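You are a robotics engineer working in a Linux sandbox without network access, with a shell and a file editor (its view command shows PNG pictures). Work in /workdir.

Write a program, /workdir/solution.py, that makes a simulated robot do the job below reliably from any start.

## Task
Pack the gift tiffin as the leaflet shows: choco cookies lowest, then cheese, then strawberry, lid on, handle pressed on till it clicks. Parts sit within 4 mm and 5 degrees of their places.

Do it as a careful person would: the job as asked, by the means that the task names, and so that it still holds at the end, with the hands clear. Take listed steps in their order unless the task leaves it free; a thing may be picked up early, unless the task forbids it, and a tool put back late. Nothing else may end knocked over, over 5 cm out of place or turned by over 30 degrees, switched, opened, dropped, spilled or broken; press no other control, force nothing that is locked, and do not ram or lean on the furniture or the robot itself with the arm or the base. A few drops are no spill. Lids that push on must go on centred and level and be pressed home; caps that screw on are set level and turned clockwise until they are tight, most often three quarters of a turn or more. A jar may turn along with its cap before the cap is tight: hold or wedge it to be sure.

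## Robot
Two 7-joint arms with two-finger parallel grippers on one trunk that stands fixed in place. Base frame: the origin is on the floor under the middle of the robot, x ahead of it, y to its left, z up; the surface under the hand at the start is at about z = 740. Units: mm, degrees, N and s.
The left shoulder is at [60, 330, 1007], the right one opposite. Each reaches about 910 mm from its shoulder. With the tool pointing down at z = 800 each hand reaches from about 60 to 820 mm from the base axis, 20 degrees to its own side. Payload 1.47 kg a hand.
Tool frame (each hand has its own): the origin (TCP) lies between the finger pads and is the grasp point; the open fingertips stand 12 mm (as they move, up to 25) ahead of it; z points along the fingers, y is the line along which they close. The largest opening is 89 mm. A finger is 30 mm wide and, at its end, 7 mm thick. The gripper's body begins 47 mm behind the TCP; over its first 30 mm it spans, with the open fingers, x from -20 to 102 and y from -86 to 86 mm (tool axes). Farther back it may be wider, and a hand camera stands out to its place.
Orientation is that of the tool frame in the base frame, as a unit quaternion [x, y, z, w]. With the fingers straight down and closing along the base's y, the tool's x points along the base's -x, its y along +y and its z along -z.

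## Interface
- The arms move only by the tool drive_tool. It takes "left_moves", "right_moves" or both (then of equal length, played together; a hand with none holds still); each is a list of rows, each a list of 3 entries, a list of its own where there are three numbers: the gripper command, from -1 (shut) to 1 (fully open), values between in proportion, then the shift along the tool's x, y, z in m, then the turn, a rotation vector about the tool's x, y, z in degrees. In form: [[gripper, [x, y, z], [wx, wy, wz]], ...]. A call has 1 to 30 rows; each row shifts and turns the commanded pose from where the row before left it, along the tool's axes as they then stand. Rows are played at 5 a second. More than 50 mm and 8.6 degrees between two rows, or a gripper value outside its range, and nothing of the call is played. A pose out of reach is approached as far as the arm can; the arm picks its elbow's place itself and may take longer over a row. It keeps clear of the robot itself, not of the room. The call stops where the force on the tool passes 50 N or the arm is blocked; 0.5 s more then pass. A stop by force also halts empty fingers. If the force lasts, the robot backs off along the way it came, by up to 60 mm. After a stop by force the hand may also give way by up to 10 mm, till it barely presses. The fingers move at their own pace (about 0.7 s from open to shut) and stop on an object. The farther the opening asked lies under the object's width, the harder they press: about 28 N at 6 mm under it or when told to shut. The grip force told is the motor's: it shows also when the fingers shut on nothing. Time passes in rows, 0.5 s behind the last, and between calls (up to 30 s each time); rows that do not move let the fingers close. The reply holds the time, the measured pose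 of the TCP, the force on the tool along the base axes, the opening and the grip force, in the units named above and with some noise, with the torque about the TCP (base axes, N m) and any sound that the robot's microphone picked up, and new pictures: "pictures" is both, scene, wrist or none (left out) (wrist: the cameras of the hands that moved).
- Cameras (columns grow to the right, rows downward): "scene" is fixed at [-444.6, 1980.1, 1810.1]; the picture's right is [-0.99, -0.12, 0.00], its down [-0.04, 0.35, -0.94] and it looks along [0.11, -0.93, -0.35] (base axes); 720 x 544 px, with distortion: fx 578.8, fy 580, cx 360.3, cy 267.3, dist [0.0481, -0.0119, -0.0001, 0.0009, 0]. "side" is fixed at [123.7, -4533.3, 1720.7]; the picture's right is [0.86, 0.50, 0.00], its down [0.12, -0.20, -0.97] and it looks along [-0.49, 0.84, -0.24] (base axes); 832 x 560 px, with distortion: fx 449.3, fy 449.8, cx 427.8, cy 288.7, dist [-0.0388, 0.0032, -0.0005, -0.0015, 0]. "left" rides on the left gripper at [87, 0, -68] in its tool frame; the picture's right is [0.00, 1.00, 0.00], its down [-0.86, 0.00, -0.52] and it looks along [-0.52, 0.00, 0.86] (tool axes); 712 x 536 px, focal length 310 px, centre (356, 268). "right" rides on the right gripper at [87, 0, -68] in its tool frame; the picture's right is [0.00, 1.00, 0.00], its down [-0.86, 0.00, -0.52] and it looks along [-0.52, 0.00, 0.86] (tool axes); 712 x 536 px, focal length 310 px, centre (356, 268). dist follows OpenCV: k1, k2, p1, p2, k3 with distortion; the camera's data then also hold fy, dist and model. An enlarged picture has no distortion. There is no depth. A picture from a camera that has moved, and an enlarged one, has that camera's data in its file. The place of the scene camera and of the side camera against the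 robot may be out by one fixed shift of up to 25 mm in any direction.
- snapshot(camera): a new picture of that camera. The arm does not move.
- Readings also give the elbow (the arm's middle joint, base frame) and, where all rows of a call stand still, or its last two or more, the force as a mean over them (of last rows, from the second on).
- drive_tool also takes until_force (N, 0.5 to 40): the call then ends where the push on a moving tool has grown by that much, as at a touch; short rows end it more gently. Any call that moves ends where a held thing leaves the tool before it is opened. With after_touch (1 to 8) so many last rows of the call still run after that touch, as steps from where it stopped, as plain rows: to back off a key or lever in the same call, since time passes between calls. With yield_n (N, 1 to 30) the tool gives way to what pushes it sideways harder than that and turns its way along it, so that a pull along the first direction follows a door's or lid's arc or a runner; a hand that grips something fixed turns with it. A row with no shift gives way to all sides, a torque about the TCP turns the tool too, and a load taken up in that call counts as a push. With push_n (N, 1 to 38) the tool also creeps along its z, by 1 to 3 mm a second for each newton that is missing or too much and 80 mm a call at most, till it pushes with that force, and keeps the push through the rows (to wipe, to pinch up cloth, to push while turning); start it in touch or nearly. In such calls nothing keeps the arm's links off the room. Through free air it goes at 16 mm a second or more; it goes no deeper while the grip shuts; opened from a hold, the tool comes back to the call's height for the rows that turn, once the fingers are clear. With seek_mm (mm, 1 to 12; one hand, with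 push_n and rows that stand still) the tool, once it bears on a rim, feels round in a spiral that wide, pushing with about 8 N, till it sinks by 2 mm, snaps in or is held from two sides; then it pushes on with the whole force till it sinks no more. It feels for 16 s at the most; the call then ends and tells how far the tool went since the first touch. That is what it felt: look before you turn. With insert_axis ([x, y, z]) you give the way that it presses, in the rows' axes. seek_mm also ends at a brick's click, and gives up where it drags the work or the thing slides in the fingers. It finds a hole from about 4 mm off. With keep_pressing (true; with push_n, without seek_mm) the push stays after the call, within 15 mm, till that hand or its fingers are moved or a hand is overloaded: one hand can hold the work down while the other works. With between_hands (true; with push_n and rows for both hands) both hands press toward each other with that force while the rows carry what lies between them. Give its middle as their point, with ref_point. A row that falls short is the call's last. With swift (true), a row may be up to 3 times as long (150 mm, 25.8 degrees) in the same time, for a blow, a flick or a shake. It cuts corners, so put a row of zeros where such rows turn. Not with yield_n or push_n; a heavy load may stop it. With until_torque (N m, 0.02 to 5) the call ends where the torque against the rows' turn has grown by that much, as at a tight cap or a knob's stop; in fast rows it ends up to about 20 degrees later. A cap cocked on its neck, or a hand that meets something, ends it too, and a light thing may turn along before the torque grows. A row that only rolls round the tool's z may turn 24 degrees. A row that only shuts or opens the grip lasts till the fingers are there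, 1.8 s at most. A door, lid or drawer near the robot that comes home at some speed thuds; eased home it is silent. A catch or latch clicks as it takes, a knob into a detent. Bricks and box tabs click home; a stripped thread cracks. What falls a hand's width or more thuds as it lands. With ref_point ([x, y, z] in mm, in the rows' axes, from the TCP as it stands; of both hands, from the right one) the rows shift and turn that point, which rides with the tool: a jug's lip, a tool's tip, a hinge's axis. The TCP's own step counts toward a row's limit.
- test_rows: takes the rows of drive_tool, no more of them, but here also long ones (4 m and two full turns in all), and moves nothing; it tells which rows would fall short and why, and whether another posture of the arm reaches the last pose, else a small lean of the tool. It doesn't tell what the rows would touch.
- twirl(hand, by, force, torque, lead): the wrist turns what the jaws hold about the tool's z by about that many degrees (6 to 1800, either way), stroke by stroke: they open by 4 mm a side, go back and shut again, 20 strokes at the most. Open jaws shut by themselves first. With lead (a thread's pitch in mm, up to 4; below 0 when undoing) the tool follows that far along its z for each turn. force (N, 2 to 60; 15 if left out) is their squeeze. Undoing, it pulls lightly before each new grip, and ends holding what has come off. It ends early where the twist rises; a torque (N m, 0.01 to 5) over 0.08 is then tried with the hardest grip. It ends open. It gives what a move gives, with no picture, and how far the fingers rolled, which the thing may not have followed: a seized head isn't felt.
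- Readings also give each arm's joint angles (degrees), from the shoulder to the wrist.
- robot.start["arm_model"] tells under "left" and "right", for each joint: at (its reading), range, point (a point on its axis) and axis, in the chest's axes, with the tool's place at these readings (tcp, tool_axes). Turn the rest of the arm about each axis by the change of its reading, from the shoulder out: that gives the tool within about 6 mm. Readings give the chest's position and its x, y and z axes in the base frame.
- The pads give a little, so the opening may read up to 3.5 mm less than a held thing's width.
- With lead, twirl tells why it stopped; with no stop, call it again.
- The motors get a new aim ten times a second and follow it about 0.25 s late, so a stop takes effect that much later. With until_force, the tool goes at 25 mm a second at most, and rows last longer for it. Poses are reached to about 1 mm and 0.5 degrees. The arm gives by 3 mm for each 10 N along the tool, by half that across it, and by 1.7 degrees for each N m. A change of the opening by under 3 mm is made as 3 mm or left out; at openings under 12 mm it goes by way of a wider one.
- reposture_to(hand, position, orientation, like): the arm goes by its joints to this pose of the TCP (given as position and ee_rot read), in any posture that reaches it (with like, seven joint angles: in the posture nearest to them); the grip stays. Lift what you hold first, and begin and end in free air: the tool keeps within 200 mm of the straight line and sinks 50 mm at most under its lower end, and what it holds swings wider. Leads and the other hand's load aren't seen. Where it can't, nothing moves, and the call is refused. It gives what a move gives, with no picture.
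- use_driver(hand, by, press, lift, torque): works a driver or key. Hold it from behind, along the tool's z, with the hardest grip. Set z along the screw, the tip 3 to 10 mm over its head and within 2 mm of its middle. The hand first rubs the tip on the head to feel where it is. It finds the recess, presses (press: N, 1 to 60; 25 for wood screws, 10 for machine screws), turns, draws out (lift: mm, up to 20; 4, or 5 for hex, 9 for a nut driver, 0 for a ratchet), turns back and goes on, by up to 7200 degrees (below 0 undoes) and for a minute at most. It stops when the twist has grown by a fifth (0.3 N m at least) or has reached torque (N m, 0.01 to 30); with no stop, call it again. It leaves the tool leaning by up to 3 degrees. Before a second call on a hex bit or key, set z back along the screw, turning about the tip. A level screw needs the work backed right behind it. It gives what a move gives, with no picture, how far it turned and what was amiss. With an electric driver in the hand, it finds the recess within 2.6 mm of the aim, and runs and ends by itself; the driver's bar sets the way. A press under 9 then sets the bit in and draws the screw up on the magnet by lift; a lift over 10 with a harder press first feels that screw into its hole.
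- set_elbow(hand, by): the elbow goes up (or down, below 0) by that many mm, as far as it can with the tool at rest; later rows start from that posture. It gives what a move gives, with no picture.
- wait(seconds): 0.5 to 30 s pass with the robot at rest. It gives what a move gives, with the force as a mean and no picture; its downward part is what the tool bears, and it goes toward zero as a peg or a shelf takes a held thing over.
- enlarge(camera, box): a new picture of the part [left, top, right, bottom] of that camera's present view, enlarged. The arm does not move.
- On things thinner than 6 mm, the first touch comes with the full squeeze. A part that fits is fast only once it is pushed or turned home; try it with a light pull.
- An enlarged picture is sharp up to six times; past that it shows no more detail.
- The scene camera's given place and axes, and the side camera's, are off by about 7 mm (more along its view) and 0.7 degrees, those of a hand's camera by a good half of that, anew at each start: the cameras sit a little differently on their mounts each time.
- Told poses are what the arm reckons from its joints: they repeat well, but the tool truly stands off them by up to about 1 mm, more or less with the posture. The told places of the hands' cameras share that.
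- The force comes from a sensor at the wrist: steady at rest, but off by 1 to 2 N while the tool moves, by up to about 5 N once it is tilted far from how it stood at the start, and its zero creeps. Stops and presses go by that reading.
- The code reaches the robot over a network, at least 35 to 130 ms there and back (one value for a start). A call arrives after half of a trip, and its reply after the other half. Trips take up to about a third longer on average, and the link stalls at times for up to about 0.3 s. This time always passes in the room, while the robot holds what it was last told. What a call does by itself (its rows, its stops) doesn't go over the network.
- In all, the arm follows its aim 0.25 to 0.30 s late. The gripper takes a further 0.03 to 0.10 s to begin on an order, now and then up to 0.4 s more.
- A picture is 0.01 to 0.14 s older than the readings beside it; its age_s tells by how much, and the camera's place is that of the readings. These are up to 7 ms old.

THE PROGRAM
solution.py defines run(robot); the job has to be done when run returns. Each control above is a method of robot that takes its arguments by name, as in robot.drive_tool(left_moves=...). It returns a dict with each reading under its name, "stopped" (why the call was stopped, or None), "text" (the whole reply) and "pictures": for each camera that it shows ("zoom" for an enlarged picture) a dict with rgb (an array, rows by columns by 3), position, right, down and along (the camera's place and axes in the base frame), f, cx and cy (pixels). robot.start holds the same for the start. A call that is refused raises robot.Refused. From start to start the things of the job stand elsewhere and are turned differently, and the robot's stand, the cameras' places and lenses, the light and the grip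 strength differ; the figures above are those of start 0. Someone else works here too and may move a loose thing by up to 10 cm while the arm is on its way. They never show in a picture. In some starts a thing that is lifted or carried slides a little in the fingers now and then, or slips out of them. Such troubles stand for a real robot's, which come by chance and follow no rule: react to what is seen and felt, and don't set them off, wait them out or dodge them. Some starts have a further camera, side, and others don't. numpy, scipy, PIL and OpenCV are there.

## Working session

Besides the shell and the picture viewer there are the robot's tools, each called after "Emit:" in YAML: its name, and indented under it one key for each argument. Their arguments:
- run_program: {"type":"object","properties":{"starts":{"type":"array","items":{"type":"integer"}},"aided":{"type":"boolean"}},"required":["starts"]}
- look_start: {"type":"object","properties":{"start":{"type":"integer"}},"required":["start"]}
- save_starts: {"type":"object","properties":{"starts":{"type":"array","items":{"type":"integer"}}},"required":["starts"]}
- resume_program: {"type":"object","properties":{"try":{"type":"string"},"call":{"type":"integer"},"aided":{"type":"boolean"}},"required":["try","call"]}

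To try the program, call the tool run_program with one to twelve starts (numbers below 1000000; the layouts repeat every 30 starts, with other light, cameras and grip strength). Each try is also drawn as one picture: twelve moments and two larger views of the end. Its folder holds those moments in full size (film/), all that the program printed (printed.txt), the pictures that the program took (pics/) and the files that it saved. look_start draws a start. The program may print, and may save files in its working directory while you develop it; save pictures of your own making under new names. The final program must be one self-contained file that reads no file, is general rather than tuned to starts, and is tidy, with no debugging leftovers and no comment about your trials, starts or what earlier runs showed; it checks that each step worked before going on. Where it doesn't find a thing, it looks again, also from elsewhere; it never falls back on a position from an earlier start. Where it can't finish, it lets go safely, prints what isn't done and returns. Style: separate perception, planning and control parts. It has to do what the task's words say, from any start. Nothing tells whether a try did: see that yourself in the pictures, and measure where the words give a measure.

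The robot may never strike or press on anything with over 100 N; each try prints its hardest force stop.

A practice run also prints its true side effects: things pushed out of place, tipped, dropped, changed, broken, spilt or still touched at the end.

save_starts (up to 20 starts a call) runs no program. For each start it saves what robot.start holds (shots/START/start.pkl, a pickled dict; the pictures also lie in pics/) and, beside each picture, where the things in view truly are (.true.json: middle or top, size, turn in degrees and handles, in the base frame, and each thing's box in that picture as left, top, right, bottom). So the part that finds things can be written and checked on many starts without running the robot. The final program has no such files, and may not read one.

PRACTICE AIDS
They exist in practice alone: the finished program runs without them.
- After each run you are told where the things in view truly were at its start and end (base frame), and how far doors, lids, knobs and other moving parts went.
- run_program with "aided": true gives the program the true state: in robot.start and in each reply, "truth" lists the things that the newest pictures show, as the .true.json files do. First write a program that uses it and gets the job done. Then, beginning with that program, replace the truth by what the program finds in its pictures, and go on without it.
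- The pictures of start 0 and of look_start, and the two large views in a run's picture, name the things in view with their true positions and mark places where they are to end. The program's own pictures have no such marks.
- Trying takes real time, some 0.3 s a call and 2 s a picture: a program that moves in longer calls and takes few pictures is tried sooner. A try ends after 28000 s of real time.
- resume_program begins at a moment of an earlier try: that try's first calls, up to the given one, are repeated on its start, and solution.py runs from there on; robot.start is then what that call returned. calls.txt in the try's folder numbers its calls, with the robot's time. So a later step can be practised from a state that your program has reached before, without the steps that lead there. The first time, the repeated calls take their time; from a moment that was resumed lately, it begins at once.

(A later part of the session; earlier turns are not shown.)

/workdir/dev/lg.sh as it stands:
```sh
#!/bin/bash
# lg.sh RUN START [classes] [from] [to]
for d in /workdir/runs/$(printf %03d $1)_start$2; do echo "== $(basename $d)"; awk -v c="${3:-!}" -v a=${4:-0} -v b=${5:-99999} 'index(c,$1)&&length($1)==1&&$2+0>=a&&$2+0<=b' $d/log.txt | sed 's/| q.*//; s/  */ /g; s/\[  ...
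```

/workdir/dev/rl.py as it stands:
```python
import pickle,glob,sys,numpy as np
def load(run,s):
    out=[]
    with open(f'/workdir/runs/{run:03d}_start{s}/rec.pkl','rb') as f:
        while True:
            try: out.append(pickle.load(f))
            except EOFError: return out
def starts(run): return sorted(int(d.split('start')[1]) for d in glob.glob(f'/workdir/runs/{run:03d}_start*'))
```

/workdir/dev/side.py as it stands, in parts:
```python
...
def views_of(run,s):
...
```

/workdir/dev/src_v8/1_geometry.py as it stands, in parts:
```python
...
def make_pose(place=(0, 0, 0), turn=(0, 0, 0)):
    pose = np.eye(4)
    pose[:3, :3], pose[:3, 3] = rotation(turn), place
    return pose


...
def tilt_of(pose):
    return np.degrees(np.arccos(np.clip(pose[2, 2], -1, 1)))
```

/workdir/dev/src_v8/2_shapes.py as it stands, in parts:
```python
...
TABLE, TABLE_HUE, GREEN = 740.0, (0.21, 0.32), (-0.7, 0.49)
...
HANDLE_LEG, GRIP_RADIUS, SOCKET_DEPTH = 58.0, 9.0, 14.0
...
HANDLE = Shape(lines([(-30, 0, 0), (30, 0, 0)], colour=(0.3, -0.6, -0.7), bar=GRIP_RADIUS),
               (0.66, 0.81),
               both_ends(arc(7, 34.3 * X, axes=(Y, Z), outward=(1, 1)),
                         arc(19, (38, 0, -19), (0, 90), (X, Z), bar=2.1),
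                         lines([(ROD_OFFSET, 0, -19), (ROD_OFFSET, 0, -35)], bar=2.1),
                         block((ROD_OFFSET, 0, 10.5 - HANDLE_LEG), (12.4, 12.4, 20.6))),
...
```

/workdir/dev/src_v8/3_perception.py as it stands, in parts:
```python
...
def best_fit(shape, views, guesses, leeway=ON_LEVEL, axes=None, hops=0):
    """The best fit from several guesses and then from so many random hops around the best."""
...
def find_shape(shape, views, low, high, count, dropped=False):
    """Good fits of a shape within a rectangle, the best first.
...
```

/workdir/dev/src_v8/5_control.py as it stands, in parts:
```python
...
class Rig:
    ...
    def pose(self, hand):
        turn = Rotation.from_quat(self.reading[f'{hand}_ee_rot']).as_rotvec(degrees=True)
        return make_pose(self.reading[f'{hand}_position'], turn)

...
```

```bash
cd /workdir/dev; cat src/6_job.py
```

```text
# ======================================================================================
# The job
# ======================================================================================

STEPS_PER_PART = 45
REPEATS = 6    # how often the same mishap is put up with
AIM_SHIFTS = [(0, 0)] * 3 + [(2.5, 0), (-2.5, 0), (0, 2.5), (0, -2.5)]    # after so many misses


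class Packer:
    """Does the job step by step, and looks or feels after each whether it has worked."""

    def __init__(self, robot):
        self.rig, self.scene = Rig(robot), Scene()
        self.hand = self.part = self.held = None    # who holds what, and its pose in the tool
        self.askew = False    # whether the part is to be set down and taken anew

    # ---- Getting about and looking ----------------------------------------------------

    def load(self, hand):
        if hand != self.hand:
            return np.zeros((0, 3))
        return transform(self.held, self.part.shape.points)

    def move(self, hand, goal):
        """Takes a hand to a pose in free air; with a load more slowly and with less ado."""
        rig, (step, swing) = self.rig, (30, 100) if hand == self.hand else (45, 50)
        rig.unwind(hand, swing)
        rig.glide({hand: plan_route(hand, rig.aim[hand], goal, self.load(hand), self.scene)}, step)
        rig.unwind(hand, swing)

    def travel(self, hand, goal):
        """Moves a hand after the other one has made way."""
        idle = other_hand(hand)
        if distance(self.rig.aim[idle], PARKED[idle]) > 20:
            self.move(idle, PARKED[idle])
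        self.move(hand, goal)

    def hover(self, hand, pose):
        return drawn_in(hand, at_height(pose, travel_height(pose, self.load(hand))))

    def look(self, hand, at=None):
        view = self.rig.look(hand, at)
        view.hide(transform(view.tool, self.load(hand)))
        return view

    def look_from_side(self, points):
        """The right hand's view of points at the carrier."""
        rig, carrier = self.rig, self.scene.carrier
        if distance(rig.aim['right'], watch_post(carrier)) > 20:
            self.move('right', watch_post(carrier))
        view = rig.look('right', np.vstack([points, carrier.points]))
        view.hide_boxes(rig.pose('left'), [*finger_boxes(rig.opening('left')), *BODY_BOXES])
        anchor(view, carrier)
        return view

    def survey(self):
        """Calibrates the hand cameras and finds all things."""
        rig, scene, pictures = self.rig, self.scene, []
        rig.glide({hand: [at_height(aim, max(1080, aim[2, 3]))] for hand, aim in rig.aim.items()})
        for poses in SURVEY:
            rig.glide({hand: [pose] for hand, pose in poses.items()})
            pictures += [(rig.picture(hand), hand) for hand in HANDS]
        mounts, spots = calibrate([rig.view(*shot) for shot in pictures])
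        for hand, camera in rig.cameras.items():
            camera.mount = mounts[hand]
            camera.cast = colour_cast([rig.view(*shot) for shot in pictures if shot[1] == hand])
        views = [rig.view(*shot) for shot in pictures]
        scene.leaflet = find_leaflet(spots)
        missing = [thing for thing in scene.on_table
                   if not scene.locate(thing, views, anywhere=True)]
        for thing in missing:
            if thing is not scene.rest:
                self.hunt(thing)
        scene.table = np.percentile(scene.obstacles()[:, :2], (0, 100), axis=0)

    def hunt(self, thing):
        """Looks for a thing from above its last place, then from all over the table."""
        places = LOOKOUTS if thing.pose is None else [thing.place[:2], *LOOKOUTS]
        views = []
        for x, y in places:
            hand = 'left' if y > -60 else 'right'
            if hand != self.hand:
                self.rig.asked[hand] = FULL_OPENING
            for side in (-55, 55):
                self.travel(hand, lookout(hand, (x, y + side)))
                views.append(self.look(hand))
                views[-1].hide(self.scene.leaflet)    # it shows pictures of the parts
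            self.scene.refresh(views[-2:], but=thing)
            if self.scene.locate_lost(thing, views):
                return
        raise Trouble(f'the {thing.name} could not be found')

    def look_down(self, hand):
        """Views of the carrier from above both its sides."""
        carrier, views = self.scene.carrier, []
        for goal in viewpoints(hand, self.rig.aim[hand], carrier, self.load(hand)):
            self.travel(hand, goal)
            views.append(self.look(hand, carrier.points))
        return views

    def sight_carrier(self, carrier):
        """Measures the carrier, taking it to be loaded as this one is, and gives the views."""
        scene = self.scene
        for _ in range(4):
            before, views = carrier.pose, self.look_down(self.hand or 'left')
            seen = scene.measure_carrier(carrier, views)
            if not seen:
                self.hunt(carrier)
            scene.carrier.sure = seen and distance(carrier.pose, before) < 10
            scene.carrier.pose = carrier.pose
            if scene.carrier.sure:
                return views
        raise Trouble('the carrier could not be measured')

    # ---- Taking a part ----------------------------------------------------------------

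    def holds(self, hand, shape):
        least, most = grip_for(shape).width
        return least < self.rig.opening(hand) < most

    def check_load(self, further_views=()):
        """Measures how the part sits in the fingers, and gives the view of what lies beyond it."""
        if not self.holds(self.hand, self.part.shape):
            raise Trouble(f'the {self.part.name} left the fingers')
        view = self.rig.look(self.hand)
        fit = measure_held(self.part.shape, [view, *further_views], self.held)
        if fit.score < 0.8:
            raise Trouble(f'the {self.part.name} did not show in the fingers')
        self.held = fit.pose
        view.hide(transform(view.tool, self.load(self.hand)))
        return view

    def pick(self, part, hand, grasps):
        """Takes a part up, unless it turns out to have been moved, so that plans must change."""
        rig, scene, grip = self.rig, self.scene, grip_for(part.shape)
        grasp = choose_grasp(hand, part, scene, grasps)
        rig.asked[hand] = FULL_OPENING
        self.travel(hand, self.hover(hand, grasp))
        views, before = [self.look(hand)], part.pose
        scene.refresh(views, but=part)
        part.sure = scene.follow(part, views)
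        planned, grasp = grasp, choose_grasp(hand, part, scene, grasps)
        if not part.sure or grasp is None or distance(part.pose, before) > 15:
            return
        if distance(grasp, planned) > 15 or np.linalg.norm(turn_of(inverse(grasp) @ planned)) > 5:
            self.travel(hand, self.hover(hand, grasp))
        relation = inverse(part.pose) @ grasp
        rig.asked[hand], part.sure = grip.ready, False
        if rig.feel(hand, grasp @ shift(z=-75), grasp @ shift(z=-45), step=10):
            raise Trouble(f'something was in the way of the {part.name}')
        in_place = part.shape is TOPPLED_TIN or scene.follow(part, [self.look(hand)])
        if not in_place or distance(part.pose @ relation, grasp) > 6:
            raise Trouble(f'the {part.name} had moved')
        grasp = part.pose @ relation
        if rig.feel(hand, grasp @ shift(z=-35), grasp, force=4, step=3):
            raise Trouble(f'the fingers did not get down around the {part.name}')
        rig.grip(hand, grip.hold)
        if not self.holds(hand, part.shape):
            raise Trouble(f'the fingers missed the {part.name}')
        self.hand, self.part, self.held = hand, part, inverse(relation)
        scene.on_table.remove(part)
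        part.pressed = self.askew = False
        rig.glide({hand: plan_lift(part, grasp, scene.carrier)}, 12)
        scene.refresh([self.check_load()])

    def note_released(self, tool):
        self.part.pose, self.part.sure = tool @ self.held, False
        self.scene.on_table.append(self.part)
        self.hand = None

    def let_go(self, opening):
        """Opens the fingers and draws them off the part. In a tin they have barely room for it."""
        hand, rig, shape = self.hand, self.rig, self.part.shape
        width, down = rig.opening(hand), rig.aim[hand]
        for more in (0, 0.7, -0.3, 1.4, 2.1):
            rig.grip(hand, opening + more)
            if rig.opening(hand) > width + 1:
                caught = rig.feel(hand, down @ shift(z=-20), force=6)
                if not caught and opening < width + 5:
                    caught = came_along(shape, rig.look(hand), self.held, down @ self.held)
                if not caught:
                    self.note_released(down)
                    rig.feel(hand, down @ shift(z=-40), force=6)
                    return
                rig.feel(hand, down, step=2)
            rig.grip(hand, grip_for(shape).hold)
        raise Trouble(f'the fingers did not get free of the {self.part.name}')

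    def lay_down(self, taker):
        """Sets the held part on a free spot of the table."""
        hand, rig = self.hand, self.rig
        for _ in range(3):
            pose = choose_laydown(hand, self.part, self.held, self.scene, taker)
            if distance(shift(z=LIFT) @ pose, rig.aim[hand]) < 10:
                break
            self.travel(hand, shift(z=LIFT) @ pose)
            self.scene.refresh([self.check_load()])
        if rig.feel(hand, shift(z=LIFT) @ pose, shift(z=12) @ pose, step=10):
            raise Trouble(f'the spot for the {self.part.name} was not free')
        rig.feel(hand, shift(z=-12) @ pose, force=2.5, step=1)
        self.let_go(grip_for(self.part.shape).ready)

    def hand_over(self):
        """Passes the handle from the right hand to the left, which then holds it upright."""
        rig, grip = self.rig, grip_for(HANDLE)
        rig.asked['left'] = 38
        self.travel('right', plan_handover(self.held)[0])
        standoff = plan_handover(self.held)[1] @ shift(z=-70)
        rig.glide({'left': [shift(y=120) @ standoff, standoff]})
        self.check_load()
        giver, taker = plan_handover(self.held)
        rig.glide({'right': [giver], 'left': [taker @ shift(z=-50)]})
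        if rig.feel('left', taker, step=4):
            raise Trouble('the left hand did not get around the handle')
        rig.grip('left', grip.hold)
        if not self.holds('left', HANDLE):
            raise Trouble('the left hand missed the handle')
        self.hand, self.held = 'left', inverse(rig.pose('left')) @ rig.pose('right') @ self.held
        self.held[1, 3] = 0
        rig.grip('right', grip.release)
        rig.glide({'right': [giver @ shift(z=-90)]}, 15)
        rig.glide({'right': [shift(y=-120) @ rig.aim['right'], PARKED['right']]})
        rig.glide({'left': [HANDOVER @ hand_pose((0, 0, 20), 0)]}, 20)

    def fetch(self, part):
        """Takes a part up with the hand that suits it best."""
        scene = self.scene
        if part.apart_from(scene.carrier) < 95:
            scene.carrier.sure = False
        elif not scene.carrier.sure:
            self.sight_carrier(scene.carrier)
        part.sure = False
        self.pick(part, *choose_taker(part, scene))

    def bring_further(self):
        """Seats the held part if it can be seated as held; else passes it on."""
        seating = choose_seating(self.hand, self.part, self.held, self.scene)
        if seating is not None and not self.askew:
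            self.seat()
        elif self.part.shape is not HANDLE or abs(self.held[2, 1]) < 0.7:
            self.lay_down('left')
        elif self.hand == 'right' and suits_handover(self.held):
            self.hand_over()
        else:
            self.lay_down('right')

    # ---- Seating a part ---------------------------------------------------------------

    def line_up(self):
        """Brings the held part right above its seat, and gives the hand's pose at the seat."""
        hand, part, rig, scene = self.hand, self.part, self.rig, self.scene
        carrier, is_handle = scene.carrier, part.shape is HANDLE
        for _ in range(6):
            if not carrier.sure:
                self.sight_carrier(carrier)
            pose = choose_seating(hand, part, self.held, scene)
            if pose is None:
                raise Trouble(f'the {part.name} could not be seated as held')
            above = at_height(pose, TABLE + ROD_TOP + 15 - (self.load(hand) @ pose[2, :3]).min())
            if is_handle:
                above = broadside(above, scene)
            if distance(above, rig.aim[hand]) > 30:
                self.travel(hand, self.hover(hand, above))
            rig.glide({hand: [above]}, 10)
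            load = transform(above, self.load(hand))
            side_views = [self.look_from_side(load)] if is_handle else []
            fit = fit_shape(carrier.shape, [self.check_load(side_views)], carrier.pose)
            unmoved = fit.main > 0.4 and distance(fit.pose, carrier.pose) < 4
            carrier.sure = unmoved or fit.in_sight < 0.15
            goal = nearest_turned(seatings(part, self.held, scene), pose)
            if carrier.sure and distance(goal, pose) < 4 and tilt_of(inverse(goal) @ pose) < 3:
                return goal
        raise Trouble('the carrier could not be lined up with')

    def lower(self, pose, stages, slack, force=4):
        """Goes down to a seat in stages of (height above it, step); it must be met within slack."""
        hand, rig, trim = self.hand, self.rig, np.zeros(2)
        rig.glide({hand: [at_height(pose, rig.aim[hand][2, 3] - 3)]}, 5)
        self.scene.carrier.sure = False
        for height, step in stages:
            if rig.feel(hand, shift(*trim, height) @ pose, force=force, step=step):
                break
            trim = np.clip(trim + (pose - rig.pose(hand))[:2, 3], -1.2, 1.2)
        else:
            raise Trouble(f'the {self.part.name} met no seat')
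        held = self.held
        if slack < (rig.pose(hand) - pose)[2, 3] < 27:
            if self.part.shape is HANDLE:
                rig.seek(hand)
            else:
                self.check_load()
        gap = (rig.pose(hand) - pose)[2, 3] - (self.held - held)[2, 3]
        if gap > slack:
            self.part.misses += 1
            self.askew = self.part.misses == 2 and self.part.shape is not HANDLE
            raise Trouble(f'the {self.part.name} stopped {gap:.0f} mm above the seat')

    def seat_lid(self, pose):
        hand, rig = self.hand, self.rig
        self.lower(pose, [(22, 5), (10, 3), (-6, 1)], LID_PLUG + 2)
        with suppress(Trouble):    # lifting it again might take the tin along
            rig.press(hand, 39)
            self.part.pressed = True
            rig.glide({hand: [at_height(pose, rig.pose(hand)[2, 3] + 1.5)]})    # tips off the dome

    def seat_handle(self, pose):
        rig = self.rig
        rig.clicks = 0
        try:
            self.lower(pose, [(SOCKET_DEPTH + 7, 2), (SOCKET_DEPTH + 2, 2), (-6, 1)], 7, 7)
            rig.press(self.hand, 18)
            if distance(rig.pose(self.hand), pose) > 7:
                raise Trouble('the handle missed the rods')
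        except Trouble:
            if not rig.clicks:
                raise
        self.part.pressed = rig.clicks > 0

    def seat(self):
        """Puts the held part in its seat on the carrier and lets go of it."""
        part = self.part
        pose = shift(*AIM_SHIFTS[part.misses % len(AIM_SHIFTS)]) @ self.line_up()
        if part.shape is TIN:
            tips = TABLE + ROD_TOP - self.scene.seat_of(part)[2, 3] - EAR_TOP
            self.lower(pose, [(tips + 22, 5), (tips + 12, 3), (tips - 2, 1.5), (8, 5), (-6, 1)], 7)
        elif part.shape is LID:
            self.seat_lid(pose)
        elif part.shape is HANDLE:
            self.seat_handle(pose)
        else:
            self.lower(pose, [(34, 5), (22, 4), (8, 4), (-7, 0.8)], 5)
        self.let_go(grip_for(part.shape).release)

    def touch_top(self, part):
        """Sets the shut fingers of the left hand on the top of a part in the carrier."""
        rig, top = self.rig, choose_touch(part, self.scene)
        rig.asked['left'], part.sure = 0, False
        self.travel('left', at_height(top, TABLE + ROD_TOP + 100))
        if (rig.feel('left', shift(z=8) @ top)
                or not rig.feel('left', shift(z=-7) @ top, force=2.5, step=0.6)):
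            raise Trouble(f'the fingers missed the top of the {part.name}')

    def push_home(self, part):
        """Pushes on the lid or the handle from above, harder than a grip on it could."""
        rig = self.rig
        self.touch_top(part)
        rig.press('left', 43)
        rig.glide({'left': [shift(z=30) @ rig.aim['left']]}, 5)
        part.pressed = part.shape is LID or rig.clicks > 0
        if not part.pressed:
            raise Trouble('the handle did not click')

    def nudge(self, part):
        """Drags cookies to the middle of their tin with a light touch."""
        rig, way = self.rig, (self.scene.seat_of(part) - part.pose)[:2, 3]
        self.touch_top(part)
        stroke = [shift(z=-2), shift(*way, -2), shift(*way, 3)]
        rig.glide({'left': [step @ rig.aim['left'] for step in stroke]}, 1)
        rig.glide({'left': [self.hover('left', rig.aim['left'])]}, 10)

    # ---- Checking and carrying on -----------------------------------------------------

    def find(self, part):
        """Sees where a part has got to: first at its seat if it was near it, then elsewhere."""
        scene = self.scene
        if part.apart_from(scene.carrier) < 30:
            if part.shape is HANDLE:    # in its seat it hides the rods
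                part.sure = scene.locate_in_seat(part, self.look_down('left'))
            if not part.sure:
                with suppress(Trouble):    # a part that lies askew on the carrier may hide it
                    views = self.sight_carrier(scene.carrier_with(part))
                    part.sure = scene.locate_in_seat(part, views)
        if not part.sure:
            self.hunt(part)
            part.sure = True

    def recover(self, part):
        """Draws the hands up out of the work after a mishap."""
        rig, release = self.rig, grip_for(part.shape).release
        rig.act('wait', seconds=0.5)
        if self.hand and not self.holds(self.hand, part.shape):
            self.note_released(rig.pose(self.hand))
            self.scene.carrier.sure = False    # the falling part may have knocked it
        for hand in HANDS:
            if hand != self.hand and rig.asked[hand] < release:
                rig.grip(hand, release)
            clear = self.hover(hand, rig.aim[hand])
            if clear[2, 3] > rig.aim[hand][2, 3] + 5:
                rig.glide({hand: [clear]}, 10)

    def advance(self, part):
        """Takes the next step with a part; tells whether it was seen to be home."""
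        scene = self.scene
        if self.hand:
            self.bring_further()
        elif not part.sure:
            self.find(part)
        elif part.shape in (LID, HANDLE) and not part.pressed and is_near_seat(part, scene, 8):
            self.push_home(part)
        elif is_home(part, scene):
            scene.note_packed(part)
        elif part in scene.cookies and is_near_seat(part, scene, 20):
            self.nudge(part)
        else:
            self.fetch(part)
        return part not in scene.on_table and not self.hand

    def install(self, part):
        """Works on a part, step by step, till it is seen in its seat."""
        mishaps, upset = [], False
        for _ in range(STEPS_PER_PART):
            try:
                if upset:
                    self.recover(part)
                    upset = False
                if self.advance(part):
                    return
            except Trouble as trouble:
                upset = True
                mishaps.append(str(trouble))
                if mishaps.count(str(trouble)) > REPEATS:
                    raise
                print(f'Trying again with the {part.name}: {trouble}')
        raise Trouble(f'the {part.name} could not be put in place')

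    def stand_clear(self):
        """Sets down what is still held and takes both hands out of the way."""
        if self.part:
            with suppress(Trouble):
                self.recover(self.part)
        for _ in range(REPEATS):
            with suppress(Trouble):
                if self.hand:
                    self.lay_down(self.hand)
        for hand in ('right', 'left'):
            with suppress(Trouble):
                self.move(hand, PARKED[hand])

    def pack(self):
        scene, packed = self.scene, 0
        try:
            self.survey()
            scene.tins.sort(key=scene.carrier.apart_from)    # so that none is carried over another
            for part in scene.packing_order():
                self.install(part)
                packed += 1
            print('The tiffin is packed and its handle has clicked.')
        except Exception as trouble:    # whatever it was, the hands still have to let go
            left_over = ', '.join(part.name for part in scene.packing_order()[packed:])
            print(f'Not packed: {left_over}. Reason: {trouble}')
        self.stand_clear()


def run(robot):
    Packer(robot).pack()
```

```bash
cd /workdir/dev; ./lg.sh 46 135 '!>' | tail -30; cat lib.py
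```

```text
> 100 pick cheese cookies left
> 108 seat
> 127 pick tin left
> 135 seat
> 152 pick strawberry cookies right
> 164 seat
> 187 pick lid left
> 195 seat
> 228 pick handle right
! 240 held carrying 0.86 0.87 vis 0.57 hue 0.04 slid [-0.6 -0. 0.7] [-0.4 3.6 -0.] 
! 240 lay_down right
! 247 hunt handle
! 251 locate handle True locate_lost [517.2 -163.8 747.3] moved 3 
> 251 pick handle right
! 256 TROUBLE the fingers did not get down around the handle
> 256 recover handle
! 258 hunt handle
! 262 locate handle True locate_lost [517.8 -163.5 742.7] moved 4 
> 262 pick handle right
! 267 TROUBLE the fingers did not get down around the handle
> 267 recover handle
! 269 hunt handle
! 273 locate handle True locate_lost [517.8 -163.3 746.1] moved 2 
> 273 pick handle right
> 281 hand_over
> 291 seat
! 296 held carrying 0.80 0.80 vis 0.47 hue 0.64 slid [1.7 0. 0.4] [13. -0.9 0.1] 
! 318 push_home handle
! 328 t728 drive l n3 [427.8 -16.3 977.8] e [1. -2.3 12.6] 0.7 F [-2. 1.6 18.2] w 0.0 22.5 heard: snap 
> 334 recover handle
import glob
exec(''.join(open(f).read() for f in sorted(glob.glob('/workdir/dev/src/[0-9]_*.py'))))
from common import *
from rl import *
from kin import Kin
def mounts(run,s): return {h:CAMERA_IN_TOOL@m for h,m in pickle.load(open(f'/workdir/runs/{run:03d}_start{s}/mounts.pkl','rb')).items()}
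```

```bash
cd /workdir/dev; ./lg.sh 46 135 '!>+' 225 282
cat > t_ly.py <<'E'
from side import *
np.set_printoptions(suppress=True,precision=1)
V=views_of(46,135)
print([n for n in V if n>220])
old=fit_lying
def new(shape, views, guess):
    fit=old(shape,views,guess)
    sunk, sight = TABLE + GRIP_RADIUS - fit.pose[2, 3], views[0].eye - fit.pose[:3, 3]
    if sunk < 0.5:
        return fit
    raised = make_pose(sight * sunk / sight[2]) @ fit.pose
    return best_fit(shape, views, [raised], (10, 10, 0, 15, 15, 15), hops=10)
for top in (251,262,273):
    vs=[V[n] for n in V if top-3<=n<=top]
    for f in (old,new):
        fit_lying=f
        r=find_shape(HANDLE,vs,(400,-300),(650,-50),2,True)[0]
        print(top,len(vs),f.__name__,r.pose[:3,3],'%.1f'%tilt_of(r.pose),'xslope %.1f'%np.degrees(r.pose[2,0]),'%.2f %.2f'%(r.main,r.details),r.views)
E
python t_ly.py
```

```text
== 046_start135
+ 228 fit measure_rods 2 0.91 0.91 vis 1.00 hue 0.62 moved [-0.1 -0.4 0.] 
+ 228 best locate_in_seat lid 0.94 0.94 vis 1.00 hue 0.07 moved [0.2 0.4 1.7] tilt 0.7 
> 228 pick handle right
+ 231 t508 repos l n0 [379.8 560.5 1099.3] e [0. 0.7 -0.8] 0.2 F [0. 0.8 -0.1] w 34.3 0.0 
+ 234 fit follow carrying 0.63 0.80 vis 1.00 hue 0.05 moved [0.1 -1. 0.1] 
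+ 236 fit follow carrying 0.57 0.78 vis 0.68 hue 0.05 moved [-0. -0.3 -0.4] 
! 240 held carrying 0.86 0.87 vis 0.57 hue 0.04 slid [-0.6 -0. 0.7] [-0.4 3.6 -0.] 
! 240 lay_down right
+ 242 held carrying 0.84 0.77 vis 0.57 hue 0.08 slid [0. -0. -0.1] [0.2 0.2 0.] 
+ 244 t539 drive r n26 [573.6 -212.2 773.6] e [0.9 -0. 13.2] 0.2 F [0.2 0.1 -0.2] w 12.8 27.9 TOUCH 
! 247 hunt handle
! 251 locate handle True locate_lost [517.2 -163.8 747.3] moved 3 
> 251 pick handle right
+ 253 fit follow carrying 0.82 0.79 vis 1.00 hue 0.03 moved [0.3 -0.7 0.] 
+ 255 fit follow carrying 0.89 0.73 vis 1.00 hue 0.11 moved [0. -0.3 -0.7] 
+ 256 t568 drive r n18 [523.4 -194.2 765.7] e [0.4 -0.3 0.7] 0.3 F [0.2 0. -0.4] w 29.9 0.0 TOUCH 
! 256 TROUBLE the fingers did not get down around the handle
> 256 recover handle
+ 257 t570 wait l n0 [380.1 559.5 1101.1] e [0.2 -0.3 0.7] 0.3 F [0. 0.5 0.1] w 34.3 0.0 
! 258 hunt handle
! 262 locate handle True locate_lost [517.8 -163.5 742.7] moved 4 
> 262 pick handle right
+ 264 fit follow carrying 0.89 0.64 vis 1.00 hue 0.04 moved [-0.1 -0.6 0.3] 
+ 266 fit follow carrying 0.95 0.70 vis 1.00 hue 0.11 moved [-0.1 -0.7 1.4] 
+ 267 t601 drive r n17 [523.2 -195.9 766.6] e [0.7 -0.9 5.2] 0.3 F [0.3 0.2 0.1] w 29.6 0.0 TOUCH 
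! 267 TROUBLE the fingers did not get down around the handle
> 267 recover handle
+ 268 t602 wait l n0 [380.2 559.5 1101.1] e [0.3 -0.3 0.7] 0.3 F [0.3 0.7 0.3] w 34.3 0.1 
! 269 hunt handle
! 273 locate handle True locate_lost [517.8 -163.3 746.1] moved 2 
> 273 pick handle right
+ 275 fit follow carrying 0.85 0.73 vis 1.00 hue 0.04 moved [-0.4 -1. -0.] 
+ 277 fit follow carrying 0.81 0.74 vis 1.00 hue 0.07 moved [0.3 -0.6 0.5] 
+ 281 held carrying 0.96 0.71 vis 0.65 hue 0.06 slid [-0.4 0.1 1.] [0.1 -2.1 -1.] 
> 281 hand_over
[234, 236, 240, 242, 249, 251, 253, 255, 260, 262, 264, 266, 271, 273, 275, 277, 281, 284, 296, 299]
251 2 fit_lying [ 517.2 -163.8  747.3] 93.6 xslope 2.0 0.82 0.79 2
251 2 new [ 517.2 -163.8  747.3] 93.6 xslope 2.0 0.82 0.79 2
262 2 fit_lying [ 517.3 -163.8  747.8] 95.3 xslope 2.5 0.82 0.79 2
262 2 new [ 517.3 -163.8  747.8] 95.3 xslope 2.5 0.82 0.79 2
273 2 fit_lying [ 517.8 -163.3  746.1] 98.5 xslope -1.9 0.88 0.77 2
273 2 new [ 517.8 -163.3  746.1] 98.5 xslope -1.9 0.88 0.77 2
```

```bash
cd /workdir/dev; sed -i 's/        fit_lying=f/        import lib; lib.fit_lying=f/' t_ly.py; python t_ly.py; cat src/4_planning.py
```

```text
[234, 236, 240, 242, 249, 251, 253, 255, 260, 262, 264, 266, 271, 273, 275, 277, 281, 284, 296, 299]
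251 2 fit_lying [ 517.2 -163.8  747.3] 93.6 xslope 2.0 0.82 0.79 2
251 2 new [ 516.9 -163.7  749. ] 89.1 xslope 0.9 0.79 0.78 2
262 2 fit_lying [ 517.3 -163.8  747.8] 95.3 xslope 2.5 0.82 0.79 2
262 2 new [ 517.  -163.7  749. ] 91.0 xslope 1.1 0.79 0.78 2
273 2 fit_lying [ 517.8 -163.3  746.1] 98.5 xslope -1.9 0.88 0.77 2
273 2 new [ 516.9 -163.7  749. ] 89.4 xslope 0.9 0.80 0.76 2
# ======================================================================================
# Planning
# ======================================================================================

HANDS = ('left', 'right')
SIDES = {'left': 1, 'right': -1}
SHOULDERS = {'left': np.array([60.0, 330, 1007]), 'right': np.array([60.0, -330, 1007])}
ARM_BASES = np.vstack([arc(70, (*shoulder[:2], 1070), step=10)[:, PLACE]
                       for shoulder in SHOULDERS.values()])
WRIST_BEHIND, WRIST_ASIDE, WRIST_RANGE, ROLL_RANGE = 247, 76, (115, 638), 155
FINGERS_DOWN = spin(180 * X)
LIFT = 70        # how far a part is raised straight up from where it stood
GRIP_END = 29    # how far off its middle the handle is taken to be handed over
HANDOVER = make_pose((440, -90, 1010), -22 * Z)


def other_hand(hand):
    return HANDS[1 - HANDS.index(hand)]


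def hand_pose(place, yaw, lean=(0, 0, 0)):
    """Fingers down with the camera standing out toward yaw, then leant by a turn."""
    return make_pose(place, lean) @ spin(yaw * Z) @ FINGERS_DOWN


def yaw_and_lean(pose):
    lean = turn_between(-Z, pose[:3, 2])
    return heading(rotation(-lean) @ pose[:3, 0]), lean


def wrist_roll(hand, pose):
    return wrap(yaw_and_lean(pose)[0] - heading(pose[:3, 3] - SHOULDERS[hand]))


def stretch(hand, pose):
    """The distance from the shoulder to the wrist."""
    x, y, z = transform(inverse(pose), SHOULDERS[hand])
    return np.hypot(np.hypot(x, y) - WRIST_ASIDE, z + WRIST_BEHIND)


def upright_posture(hand, pose):
    """Rough joint angles for a pose, with the elbow straight up."""
    arm = transform(pose, -WRIST_BEHIND * Z) - SHOULDERS[hand]
    return np.array([-SIDES[hand] * heading(arm), 0, 0, 110, 0, 75,
                     SIDES[hand] * wrist_roll(hand, pose)])


def in_reach(hand, pose):
    return (pose[2, 2] < -0.75 and abs(wrist_roll(hand, pose)) < ROLL_RANGE
            and WRIST_RANGE[0] < stretch(hand, pose)
            and stretch(hand, shift(z=LIFT) @ pose) < WRIST_RANGE[1])


def drawn_in(hand, pose):
    """A pose in free air, moved toward the shoulder as far as it takes to reach it."""
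    inward = unit((SHOULDERS[hand] - pose[:3, 3]) * (1, 1, 0))
    for _ in range(100):
        if stretch(hand, pose) > WRIST_RANGE[1] - 8:
            pose = make_pose(4 * inward) @ pose
    return pose


def at_height(pose, z):
    return shift(z=z - pose[2, 3]) @ pose


def clearance(pose, opening, obstacles):
    """The room between the obstacles and the hand on its way along its fingers to a pose."""
    local = transform(inverse(pose), obstacles)
    local = local[np.abs(local[:, :2]).max(axis=1) < 170, None]
    low, high = np.vstack([finger_boxes(opening), BODY_BOXES]).transpose(1, 0, 2)
    return np.maximum(low - 1000 * Z - local, local - high).max(axis=2).min(initial=50)


# ---- Where to look from ---------------------------------------------------------------

SURVEY = [
    {'left': hand_pose((430, 450, 1100), -90),
     'right': hand_pose((430, -60, 1100), 100)},
    {'left': hand_pose((540, 450, 1100), 0, -28 * Y),
     'right': hand_pose((540, -50, 1100), 0, -28 * Y)},
    {'left': hand_pose((430, 400, 1100), 90),
     'right': hand_pose((430, -170, 1100), -90)},
    {'left': hand_pose((480, 380, 1070), 0, -30 * X),
     'right': hand_pose((480, -230, 1070), 0, 30 * X)},
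    {'left': hand_pose((400, 330, 1080), 0),
     'right': hand_pose((400, -150, 1080), 0)}]
PARKED = {'left': hand_pose((380, 560, 1100), 35),
          'right': hand_pose((400, -540, 1080), -90, 45 * X)}
LOOKOUTS = [(430, 250), (430, -200), (430, 620), (620, 330), (620, -150), (300, 50)]


def lookout(hand, place):
    """A pose from which the camera looks straight down on the table around a place."""
    yaw = heading(np.subtract(place[:2], SHOULDERS[hand][:2]))
    camera = make_pose((max(place[0], 380), place[1], 1150), (yaw - 90) * Z) @ FINGERS_DOWN
    return drawn_in(hand, camera @ inverse(CAMERA_IN_TOOL))


def viewpoints(hand, present, carrier, load):
    """Two poses, the nearer first, with the camera above either side of the carrier."""
    aside = shift(x=-42, y=50 if len(load) and load[:, 1].mean() > 0 else -50)
    outward = heading(carrier.place - SHOULDERS[hand])
    roll = heading(carrier.pose[:, 1]) + heading((aside @ CAMERA_IN_TOOL)[:, 3]) - outward
    rolls = np.clip(wrap(roll + np.array([0, 180])), -145, 145)
    middle = (*carrier.place[:2], 1030 + 0.2 * carrier.shape.middle[2])
    return [drawn_in(hand, hand_pose(middle, outward + roll) @ aside)
            for roll in rolls[np.argsort(np.abs(rolls - wrist_roll(hand, present)))]]


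def watch_post(carrier):
    """A pose of the right hand from which it sees the carrier from the side."""
    x, y = carrier.place[:2]
    return hand_pose(((x + 400) / 2, np.clip(y - 360, -540, 0), 1080), -90, 45 * X)


def broadside(pose, scene):
    """The left hand's pose over the carrier, turned till the watch post sees the handle's side."""
    about = make_pose(scene.carrier.place)
    sight = unit((about - watch_post(scene.carrier))[:2, 3])
    for turn in sorted(range(-90, 91, 5), key=abs):
        turned = about @ spin(turn * Z) @ inverse(about) @ pose
        if (abs(turned[:2, 0] @ sight) < 0.82 and in_reach('left', at_height(turned, 930))
                and clearance(turned, FULL_OPENING, scene.leaflet) > 10):
            return turned
    return pose


# ---- Grasps ---------------------------------------------------------------------------

@dataclass
class Grip:
    """Openings: for coming down on a part, as asked to hold it, as read then, to let it go."""
    ready: float
    hold: float
    width: tuple
    release: float


def grip_for(shape):
    grips = {TIN: Grip(26, 0, (2, 9), 16), LID: Grip(44, 0, (16, 25), 34),
             HANDLE: Grip(30, 0, (9, 22), 30), TOPPLED_TIN: Grip(58, 0, (41, 49), 58)}
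    return grips.get(shape, Grip(70, COOKIE_WIDTH - 3.5, (50.8, 57), COOKIE_WIDTH + 1.3))


def handle_grasp(handle, along, roll, depth):
    """A grasp of the handle's grip. At roll 0 the fingers point the way of the legs."""
    return handle @ make_pose(along * X, roll * X) @ shift(z=fingertip(18) - depth) @ FINGERS_DOWN


def grip_grasps(handle, places):
    """Grasps from above, at places along the handle's grip."""
    depth = 11 if tilt_of(handle) < 45 else 5.5
    return [handle_grasp(pose, along, np.degrees(np.arctan2(-pose[2, 1], pose[2, 2])), depth)
            for pose, along in itertools.product((handle, handle @ spin(180 * Z)), places)]


def socket_grasps(handle):
    """Grasps of the sockets of a handle that lies on its side."""
    return [pose @ make_pose((ROD_OFFSET, 0, 11 - HANDLE_LEG), np.copysign(90, -pose[2, 1]) * X)
            @ hand_pose((fingertip(12) - 2) * Z, yaw)
            for pose, yaw in itertools.product((handle, handle @ spin(180 * Z)), (90, 270))]


def wall_grasps(tin, turns):
    """Grasps of a tin's wall, at turns from the middle between its ears."""
    wall = shift(y=TIN_WALL, z=TIN_HEIGHT - 27 + fingertip(5))
    return [tin @ spin((side + turn) * Z) @ wall @ spin(flip * Z) @ FINGERS_DOWN
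            for side, flip, turn in itertools.product((0, 180), (0, 180), turns)]


def wheel_grasps(tin, turns):
    """Grasps across the foot and the rim of a toppled tin, at turns from its top."""
    radius = TIN_RADIUS - 18 + fingertip(TIN_HEIGHT)
    return [tin @ make_pose(TIN_RADIUS * Z, turn * Y) @ hand_pose(radius * Z, yaw)
            for turn, yaw in itertools.product(turns, (0, 180))]


def upright_grasps(thing):
    """The poses in which a hand could take a thing up, in groups from best to makeshift."""
    if thing.shape is TIN:
        return [wall_grasps(thing.pose, [0]), wall_grasps(thing.pose, range(-50, 51, 20))]
    if thing.shape is TOPPLED_TIN:
        return [wheel_grasps(thing.pose, (-turn, turn)) for turn in range(0, 41, 8)]
    if thing.shape is HANDLE:
        return [grip_grasps(thing.pose, [0]), grip_grasps(thing.pose, range(-36, 37, 9)),
                socket_grasps(thing.pose)]
    height = 17.5 + fingertip(20) if thing.shape is LID else 7 + fingertip(COOKIE_WIDTH)
    return [[thing.pose @ hand_pose(height * Z, yaw) for yaw in range(0, 360, 10)]]


def leaning_grasps(thing):
    """The same with the fingers leaning about the line between their tips, to reach farther."""
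    tip = fingertip(grip_for(thing.shape).hold)
    return [[pose @ make_pose((tip - lean / 4.5) * Z, sign * lean * Y) @ shift(z=-tip)
             for pose, sign in itertools.product(poses, (1, -1))]
            for lean in (8, 16, 24, 32) for poses in upright_grasps(thing)]


def handover_grasps(handle):
    return [grip_grasps(handle.pose, (-GRIP_END, GRIP_END))]


def choose(hand, poses, opening, obstacles, least=2.0):
    """Of the poses within reach, the one with the most room and the easiest posture."""
    obstacles, rated = np.vstack([obstacles, ARM_BASES]), []
    for pose in poses:
        room = clearance(pose, opening, obstacles) if in_reach(hand, pose) else -np.inf
        if room >= least:
            strain = 4 * (wrist_roll(hand, pose) / 100) ** 2 + max(0, 145 - stretch(hand, pose))
            rated.append((min(room, 25) - strain, pose))
    return max(rated, key=lambda pair: pair[0])[1] if rated else None


def choose_grasp(hand, thing, scene, grasps):
    for poses in grasps(thing):
        grasp = choose(hand, poses, grip_for(thing.shape).ready, scene.obstacles(but=thing))
        if grasp is not None:
            return grasp
    return None


# ---- Where to bring a part ------------------------------------------------------------

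def seatings(part, held, scene):
    """The poses of the hand that bring a part, held so, to its seat."""
    slant = tilt_of(FINGERS_DOWN @ held)
    if part.shape is TOPPLED_TIN or (part.shape is TIN and slant > 20):    # its ears don't show
        return []
    if part.shape in COOKIES.values():    # the fingers have to stay upright to fit into the tin
        if slant > 4:
            return []
        x, _, z = transform(held, COOKIE_HEIGHT / 2 * Z)
        held = shift(np.clip(x, -4, 4), 0, z + COOKIE_HEIGHT / 2) @ FINGERS_DOWN
    yaws = range(0, 360, 180 if part.shape in (TIN, HANDLE) else 3)
    return [scene.seat_of(part) @ spin(yaw * Z) @ inverse(held) for yaw in yaws]


def choose_seating(hand, part, held, scene):
    if part.shape is HANDLE and hand == 'right':    # that hand has to watch from the side
        return None
    poses = [pose for pose in seatings(part, held, scene) if in_reach(hand, at_height(pose, 930))]
    return choose(hand, poses, grip_for(part.shape).release, scene.obstacles(but=scene.carrier), 6)


def is_lying_handle(part):
    return part.shape is HANDLE and tilt_of(part.pose) > 45


def choose_taker(part, scene):
    """The hand that is to take a part up, and its kind of grasps: best one that can seat it."""
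    if is_lying_handle(part) and choose_grasp('right', part, scene, handover_grasps) is not None:
        return 'right', handover_grasps
    for grasps in (upright_grasps, leaning_grasps):
        options = {hand: choose_grasp(hand, part, scene, grasps) for hand in HANDS}
        seats = {hand: choose_seating(hand, part, inverse(grasp) @ part.pose, scene)
                 for hand, grasp in options.items() if grasp is not None}
        if seats:
            return min(seats, key=lambda hand: seats[hand] is None), grasps
    raise Trouble(f'no hand could get at the {part.name}')


def choose_touch(part, scene):
    """The pose in which the left hand's shut fingers just meet the top of a part."""
    top = {LID: LID_HEIGHT, HANDLE: GRIP_RADIUS}.get(part.shape, COOKIE_TOP)
    turns = range(0, 360, 180 if part.shape is HANDLE else 5)
    poses = [hand_pose(part.place + (top + fingertip(0)) * Z, heading(part.pose[:, 0]) + turn)
             for turn in turns]
    pose = choose('left', poses, 0, scene.obstacles(but=part))
    if pose is None:
        raise Trouble(f'the top of the {part.name} was out of reach')
    return pose


def is_near_seat(part, scene, slack):
    error = inverse(scene.seat_of(part)) @ part.pose
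    yaw = wrap(2 * heading(error[:, 0])) / 2 if part.shape in (TIN, HANDLE) else 0
    return (np.linalg.norm(error[:2, 3]) < slack
            and max(abs(error[2, 3]), np.hypot(tilt_of(error), yaw)) < max(slack, 4))


def is_home(part, scene):
    """Whether a part can be left as it is. At first more is asked than has to be."""
    if part.shape is HANDLE:
        return part.pressed and is_near_seat(part, scene, 12)
    if part.checks > 2:
        return is_near_seat(part, scene, 3.8)
    if part.shape is TIN:
        return is_near_seat(part, scene, 3.8) and tilt_of(part.pose) < 2
    return is_near_seat(part, scene, 2.8)


def nearest_turned(poses, reference):
    return max(poses, key=lambda pose: np.trace(pose[:3, :3].T @ reference[:3, :3]))


def resting_stance(part, held):
    """How a held part is set down: as near to upright as the hand can lean; it sinks the rest."""
    stances = {HANDLE: [STANDING, LYING, LYING @ spin(180 * Z)],
               TOPPLED_TIN: [inverse(TOPPLED_FOOT)]}.get(part.shape, [np.eye(4)])
    stance = min(stances, key=lambda pose: (pose @ inverse(held))[2, 2])
    lean = yaw_and_lean(stance @ inverse(held))[1]
    if np.linalg.norm(lean) < 38:
        return stance
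    stance = spin(38 * unit(lean) - lean) @ stance
    return shift(z=-transform(stance, part.shape.points)[:, 2].min()) @ stance


def laydowns(hand, part, held, scene, taker):
    """Poses in which to set a part down on free spots within the taker's reach, the best first."""
    obstacles, stance = scene.obstacles(), resting_stance(part, held)
    spots = np.mgrid[280:681:20, -400:701:20].reshape(2, -1).T
    spans = cdist([SHOULDERS[hand][:2], SHOULDERS[taker][:2]], spots)
    spots = spots[(spans.max(axis=0) < 630) & (spans.min(axis=0) > 270)]
    room = np.array([np.linalg.norm(obstacles[:, :2] - spot, axis=1).min() for spot in spots])
    room = np.c_[room, spots - scene.table[0], scene.table[1] - spots].min(axis=1)
    merit = np.minimum(room, 130) - 0.02 * np.linalg.norm(spots - (450, 0), axis=1)
    footprint = transform(stance, part.shape.points)[:, :2]
    middle = (footprint.min(axis=0) + footprint.max(axis=0)) / 2
    for k in np.argsort(-merit)[:60]:
        if room[k] > np.linalg.norm(footprint - middle, axis=1).max() + 8:
            poses = [make_pose((*spots[k], TABLE), yaw * Z) @ shift(*-middle) @ stance
                     @ inverse(held) for yaw in range(0, 360, 20)]
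            pose = choose(hand, poses, grip_for(part.shape).ready, obstacles, 8)
            if pose is not None:
                yield pose


def choose_laydown(hand, part, held, scene, taker):
    """The pose in which to set a part down, if possible so that the taker can grasp it."""
    makeshifts = []
    for pose in laydowns(hand, part, held, scene, taker):
        laid = replace(part, pose=pose @ held)
        grasps = handover_grasps if is_lying_handle(laid) else upright_grasps
        if choose_grasp(taker, laid, scene, grasps) is not None:
            return pose
        makeshifts.append(pose)
    if not makeshifts:
        raise Trouble(f'there is no free spot for the {part.name}')
    return makeshifts[0]


def suits_handover(held):
    """Whether the handle is held at an end of its grip, so that a second hand has room."""
    return abs(held[0, 0]) > 0.9 and abs(inverse(held)[0, 3]) > GRIP_END - 12


def plan_handover(held):
    """Poses of the right hand, which holds the handle from its side, and of the taking left."""
    if held[2, 1] < 0:
        held = held @ spin(180 * Z)
    giver = inverse(held) @ shift(z=20)
    roll = np.degrees(np.arctan2(giver[1, 2], -giver[2, 2]))
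    taker_roll = min(0.0, roll - 88)
    handle = HANDOVER @ spin(-(0.62 * roll + 0.38 * taker_roll) * X)
    along = giver[0, 3] - 39 * np.sign(giver[0, 3])
    return handle @ inverse(held), handle_grasp(handle, along, taker_roll, 11)


# ---- Routes ---------------------------------------------------------------------------

def plan_lift(part, grasp, carrier):
    """Waypoints that raise a part. One that lies against the carrier first clears its ears."""
    holes, points = transform(part.pose, EAR_HOLES), part.points
    threaded = part.shape is TIN and cdist(holes, transform(carrier.pose, RODS)).min() < 7
    beside = part.apart_from(carrier) > 50 and points[:, 2].min() < TABLE + 15 and not threaded
    if beside and cdist(points[:, :2], carrier.points[:, :2]).min() < 6:
        away = 28 * unit((part.place - carrier.place)[:2])
        return [shift(*away, height) @ grasp for height in (6, LIFT)]
    return [shift(z=LIFT) @ grasp]


def travel_height(pose, load):
    """The height of the TCP at which the hand and its load pass over all that is on the table."""
    if not len(load):
        return TABLE + ROD_TOP + 84
    return TABLE + ROD_TOP + 22 - (np.vstack([load, 25 * Z]) @ pose[2, :3]).min()


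def track(hand, start, goal, roll, step):
    """Poses from start to goal along which the wrist rolls on from roll without passing its end."""
    (_, lean), (_, goal_lean) = yaw_and_lean(start), yaw_and_lean(goal)
    roll += wrap(wrist_roll(hand, start) - roll)
    goal_roll = wrist_roll(hand, goal)
    if abs(wrap(goal_roll - roll)) < 15:
        goal_roll = roll + wrap(goal_roll - roll)
    first, last = np.r_[start[:3, 3], lean, roll], np.r_[goal[:3, 3], goal_lean, goal_roll]
    for count in itertools.count(max(1, int(np.ceil(distance(start, goal) / step)))):
        poses = [hand_pose(row[:3], heading(row[:3] - SHOULDERS[hand]) + row[6], row[3:6])
                 for row in np.linspace(first, last, count + 1)]
        if all(np.linalg.norm(turn_of(inverse(a) @ b)) < 8.4 for a, b in itertools.pairwise(poses)):
            return poses[1:], goal_roll


def has_room(pose, load, obstacles):
    points = transform(pose, load)
    tall = obstacles[obstacles[:, 2] > points[:, 2].min() - 12]
    return (points[:, 2].min() > TABLE + 40 and clearance(pose, 55, tall) > 20
            and cdist(points[::3, :2], tall[:, :2]).min(initial=100) > 22)


def low_leg(hand, start, goal, load, scene):
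    """The pose nearest to a goal to which a load gets without rising, so that it can't fall far."""
    obstacles = np.vstack([scene.obstacles(), ARM_BASES])
    for place in np.linspace(goal[:3, 3], start[:3, 3], int(distance(start, goal) / 15) + 2):
        stop = at_height(make_pose(place, turn_of(goal)), start[2, 3])
        poses = track(hand, start, stop, wrist_roll(hand, start), 20)[0]
        if all(has_room(pose, load, obstacles) for pose in reversed(poses)):
            return stop
    return start


def plan_route(hand, start, goal, load, scene):
    """Waypoints to a goal: up, over everything on the table, and down. A load goes up late."""
    if len(load) and start[2, 3] < travel_height(start, load) - 30:
        start = low_leg(hand, start, goal, load, scene)
        if distance(at_height(start, goal[2, 3]), goal) < 1:
            return [start, goal]
    height = max(travel_height(pose, load) for pose in (start, goal))
    between = track(hand, start, goal, wrist_roll(hand, start), 30)[0][1:-1]
    if any(clearance(at_height(pose, height - 45), FULL_OPENING, scene.leaflet) < 30
           for pose in between):
        height += scene.leaflet[:, 2].max() - TABLE - ROD_TOP
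    aloft = [drawn_in(hand, at_height(pose, max(height, pose[2, 3]))) for pose in (start, goal)]
    return [start, *aloft, goal]
```

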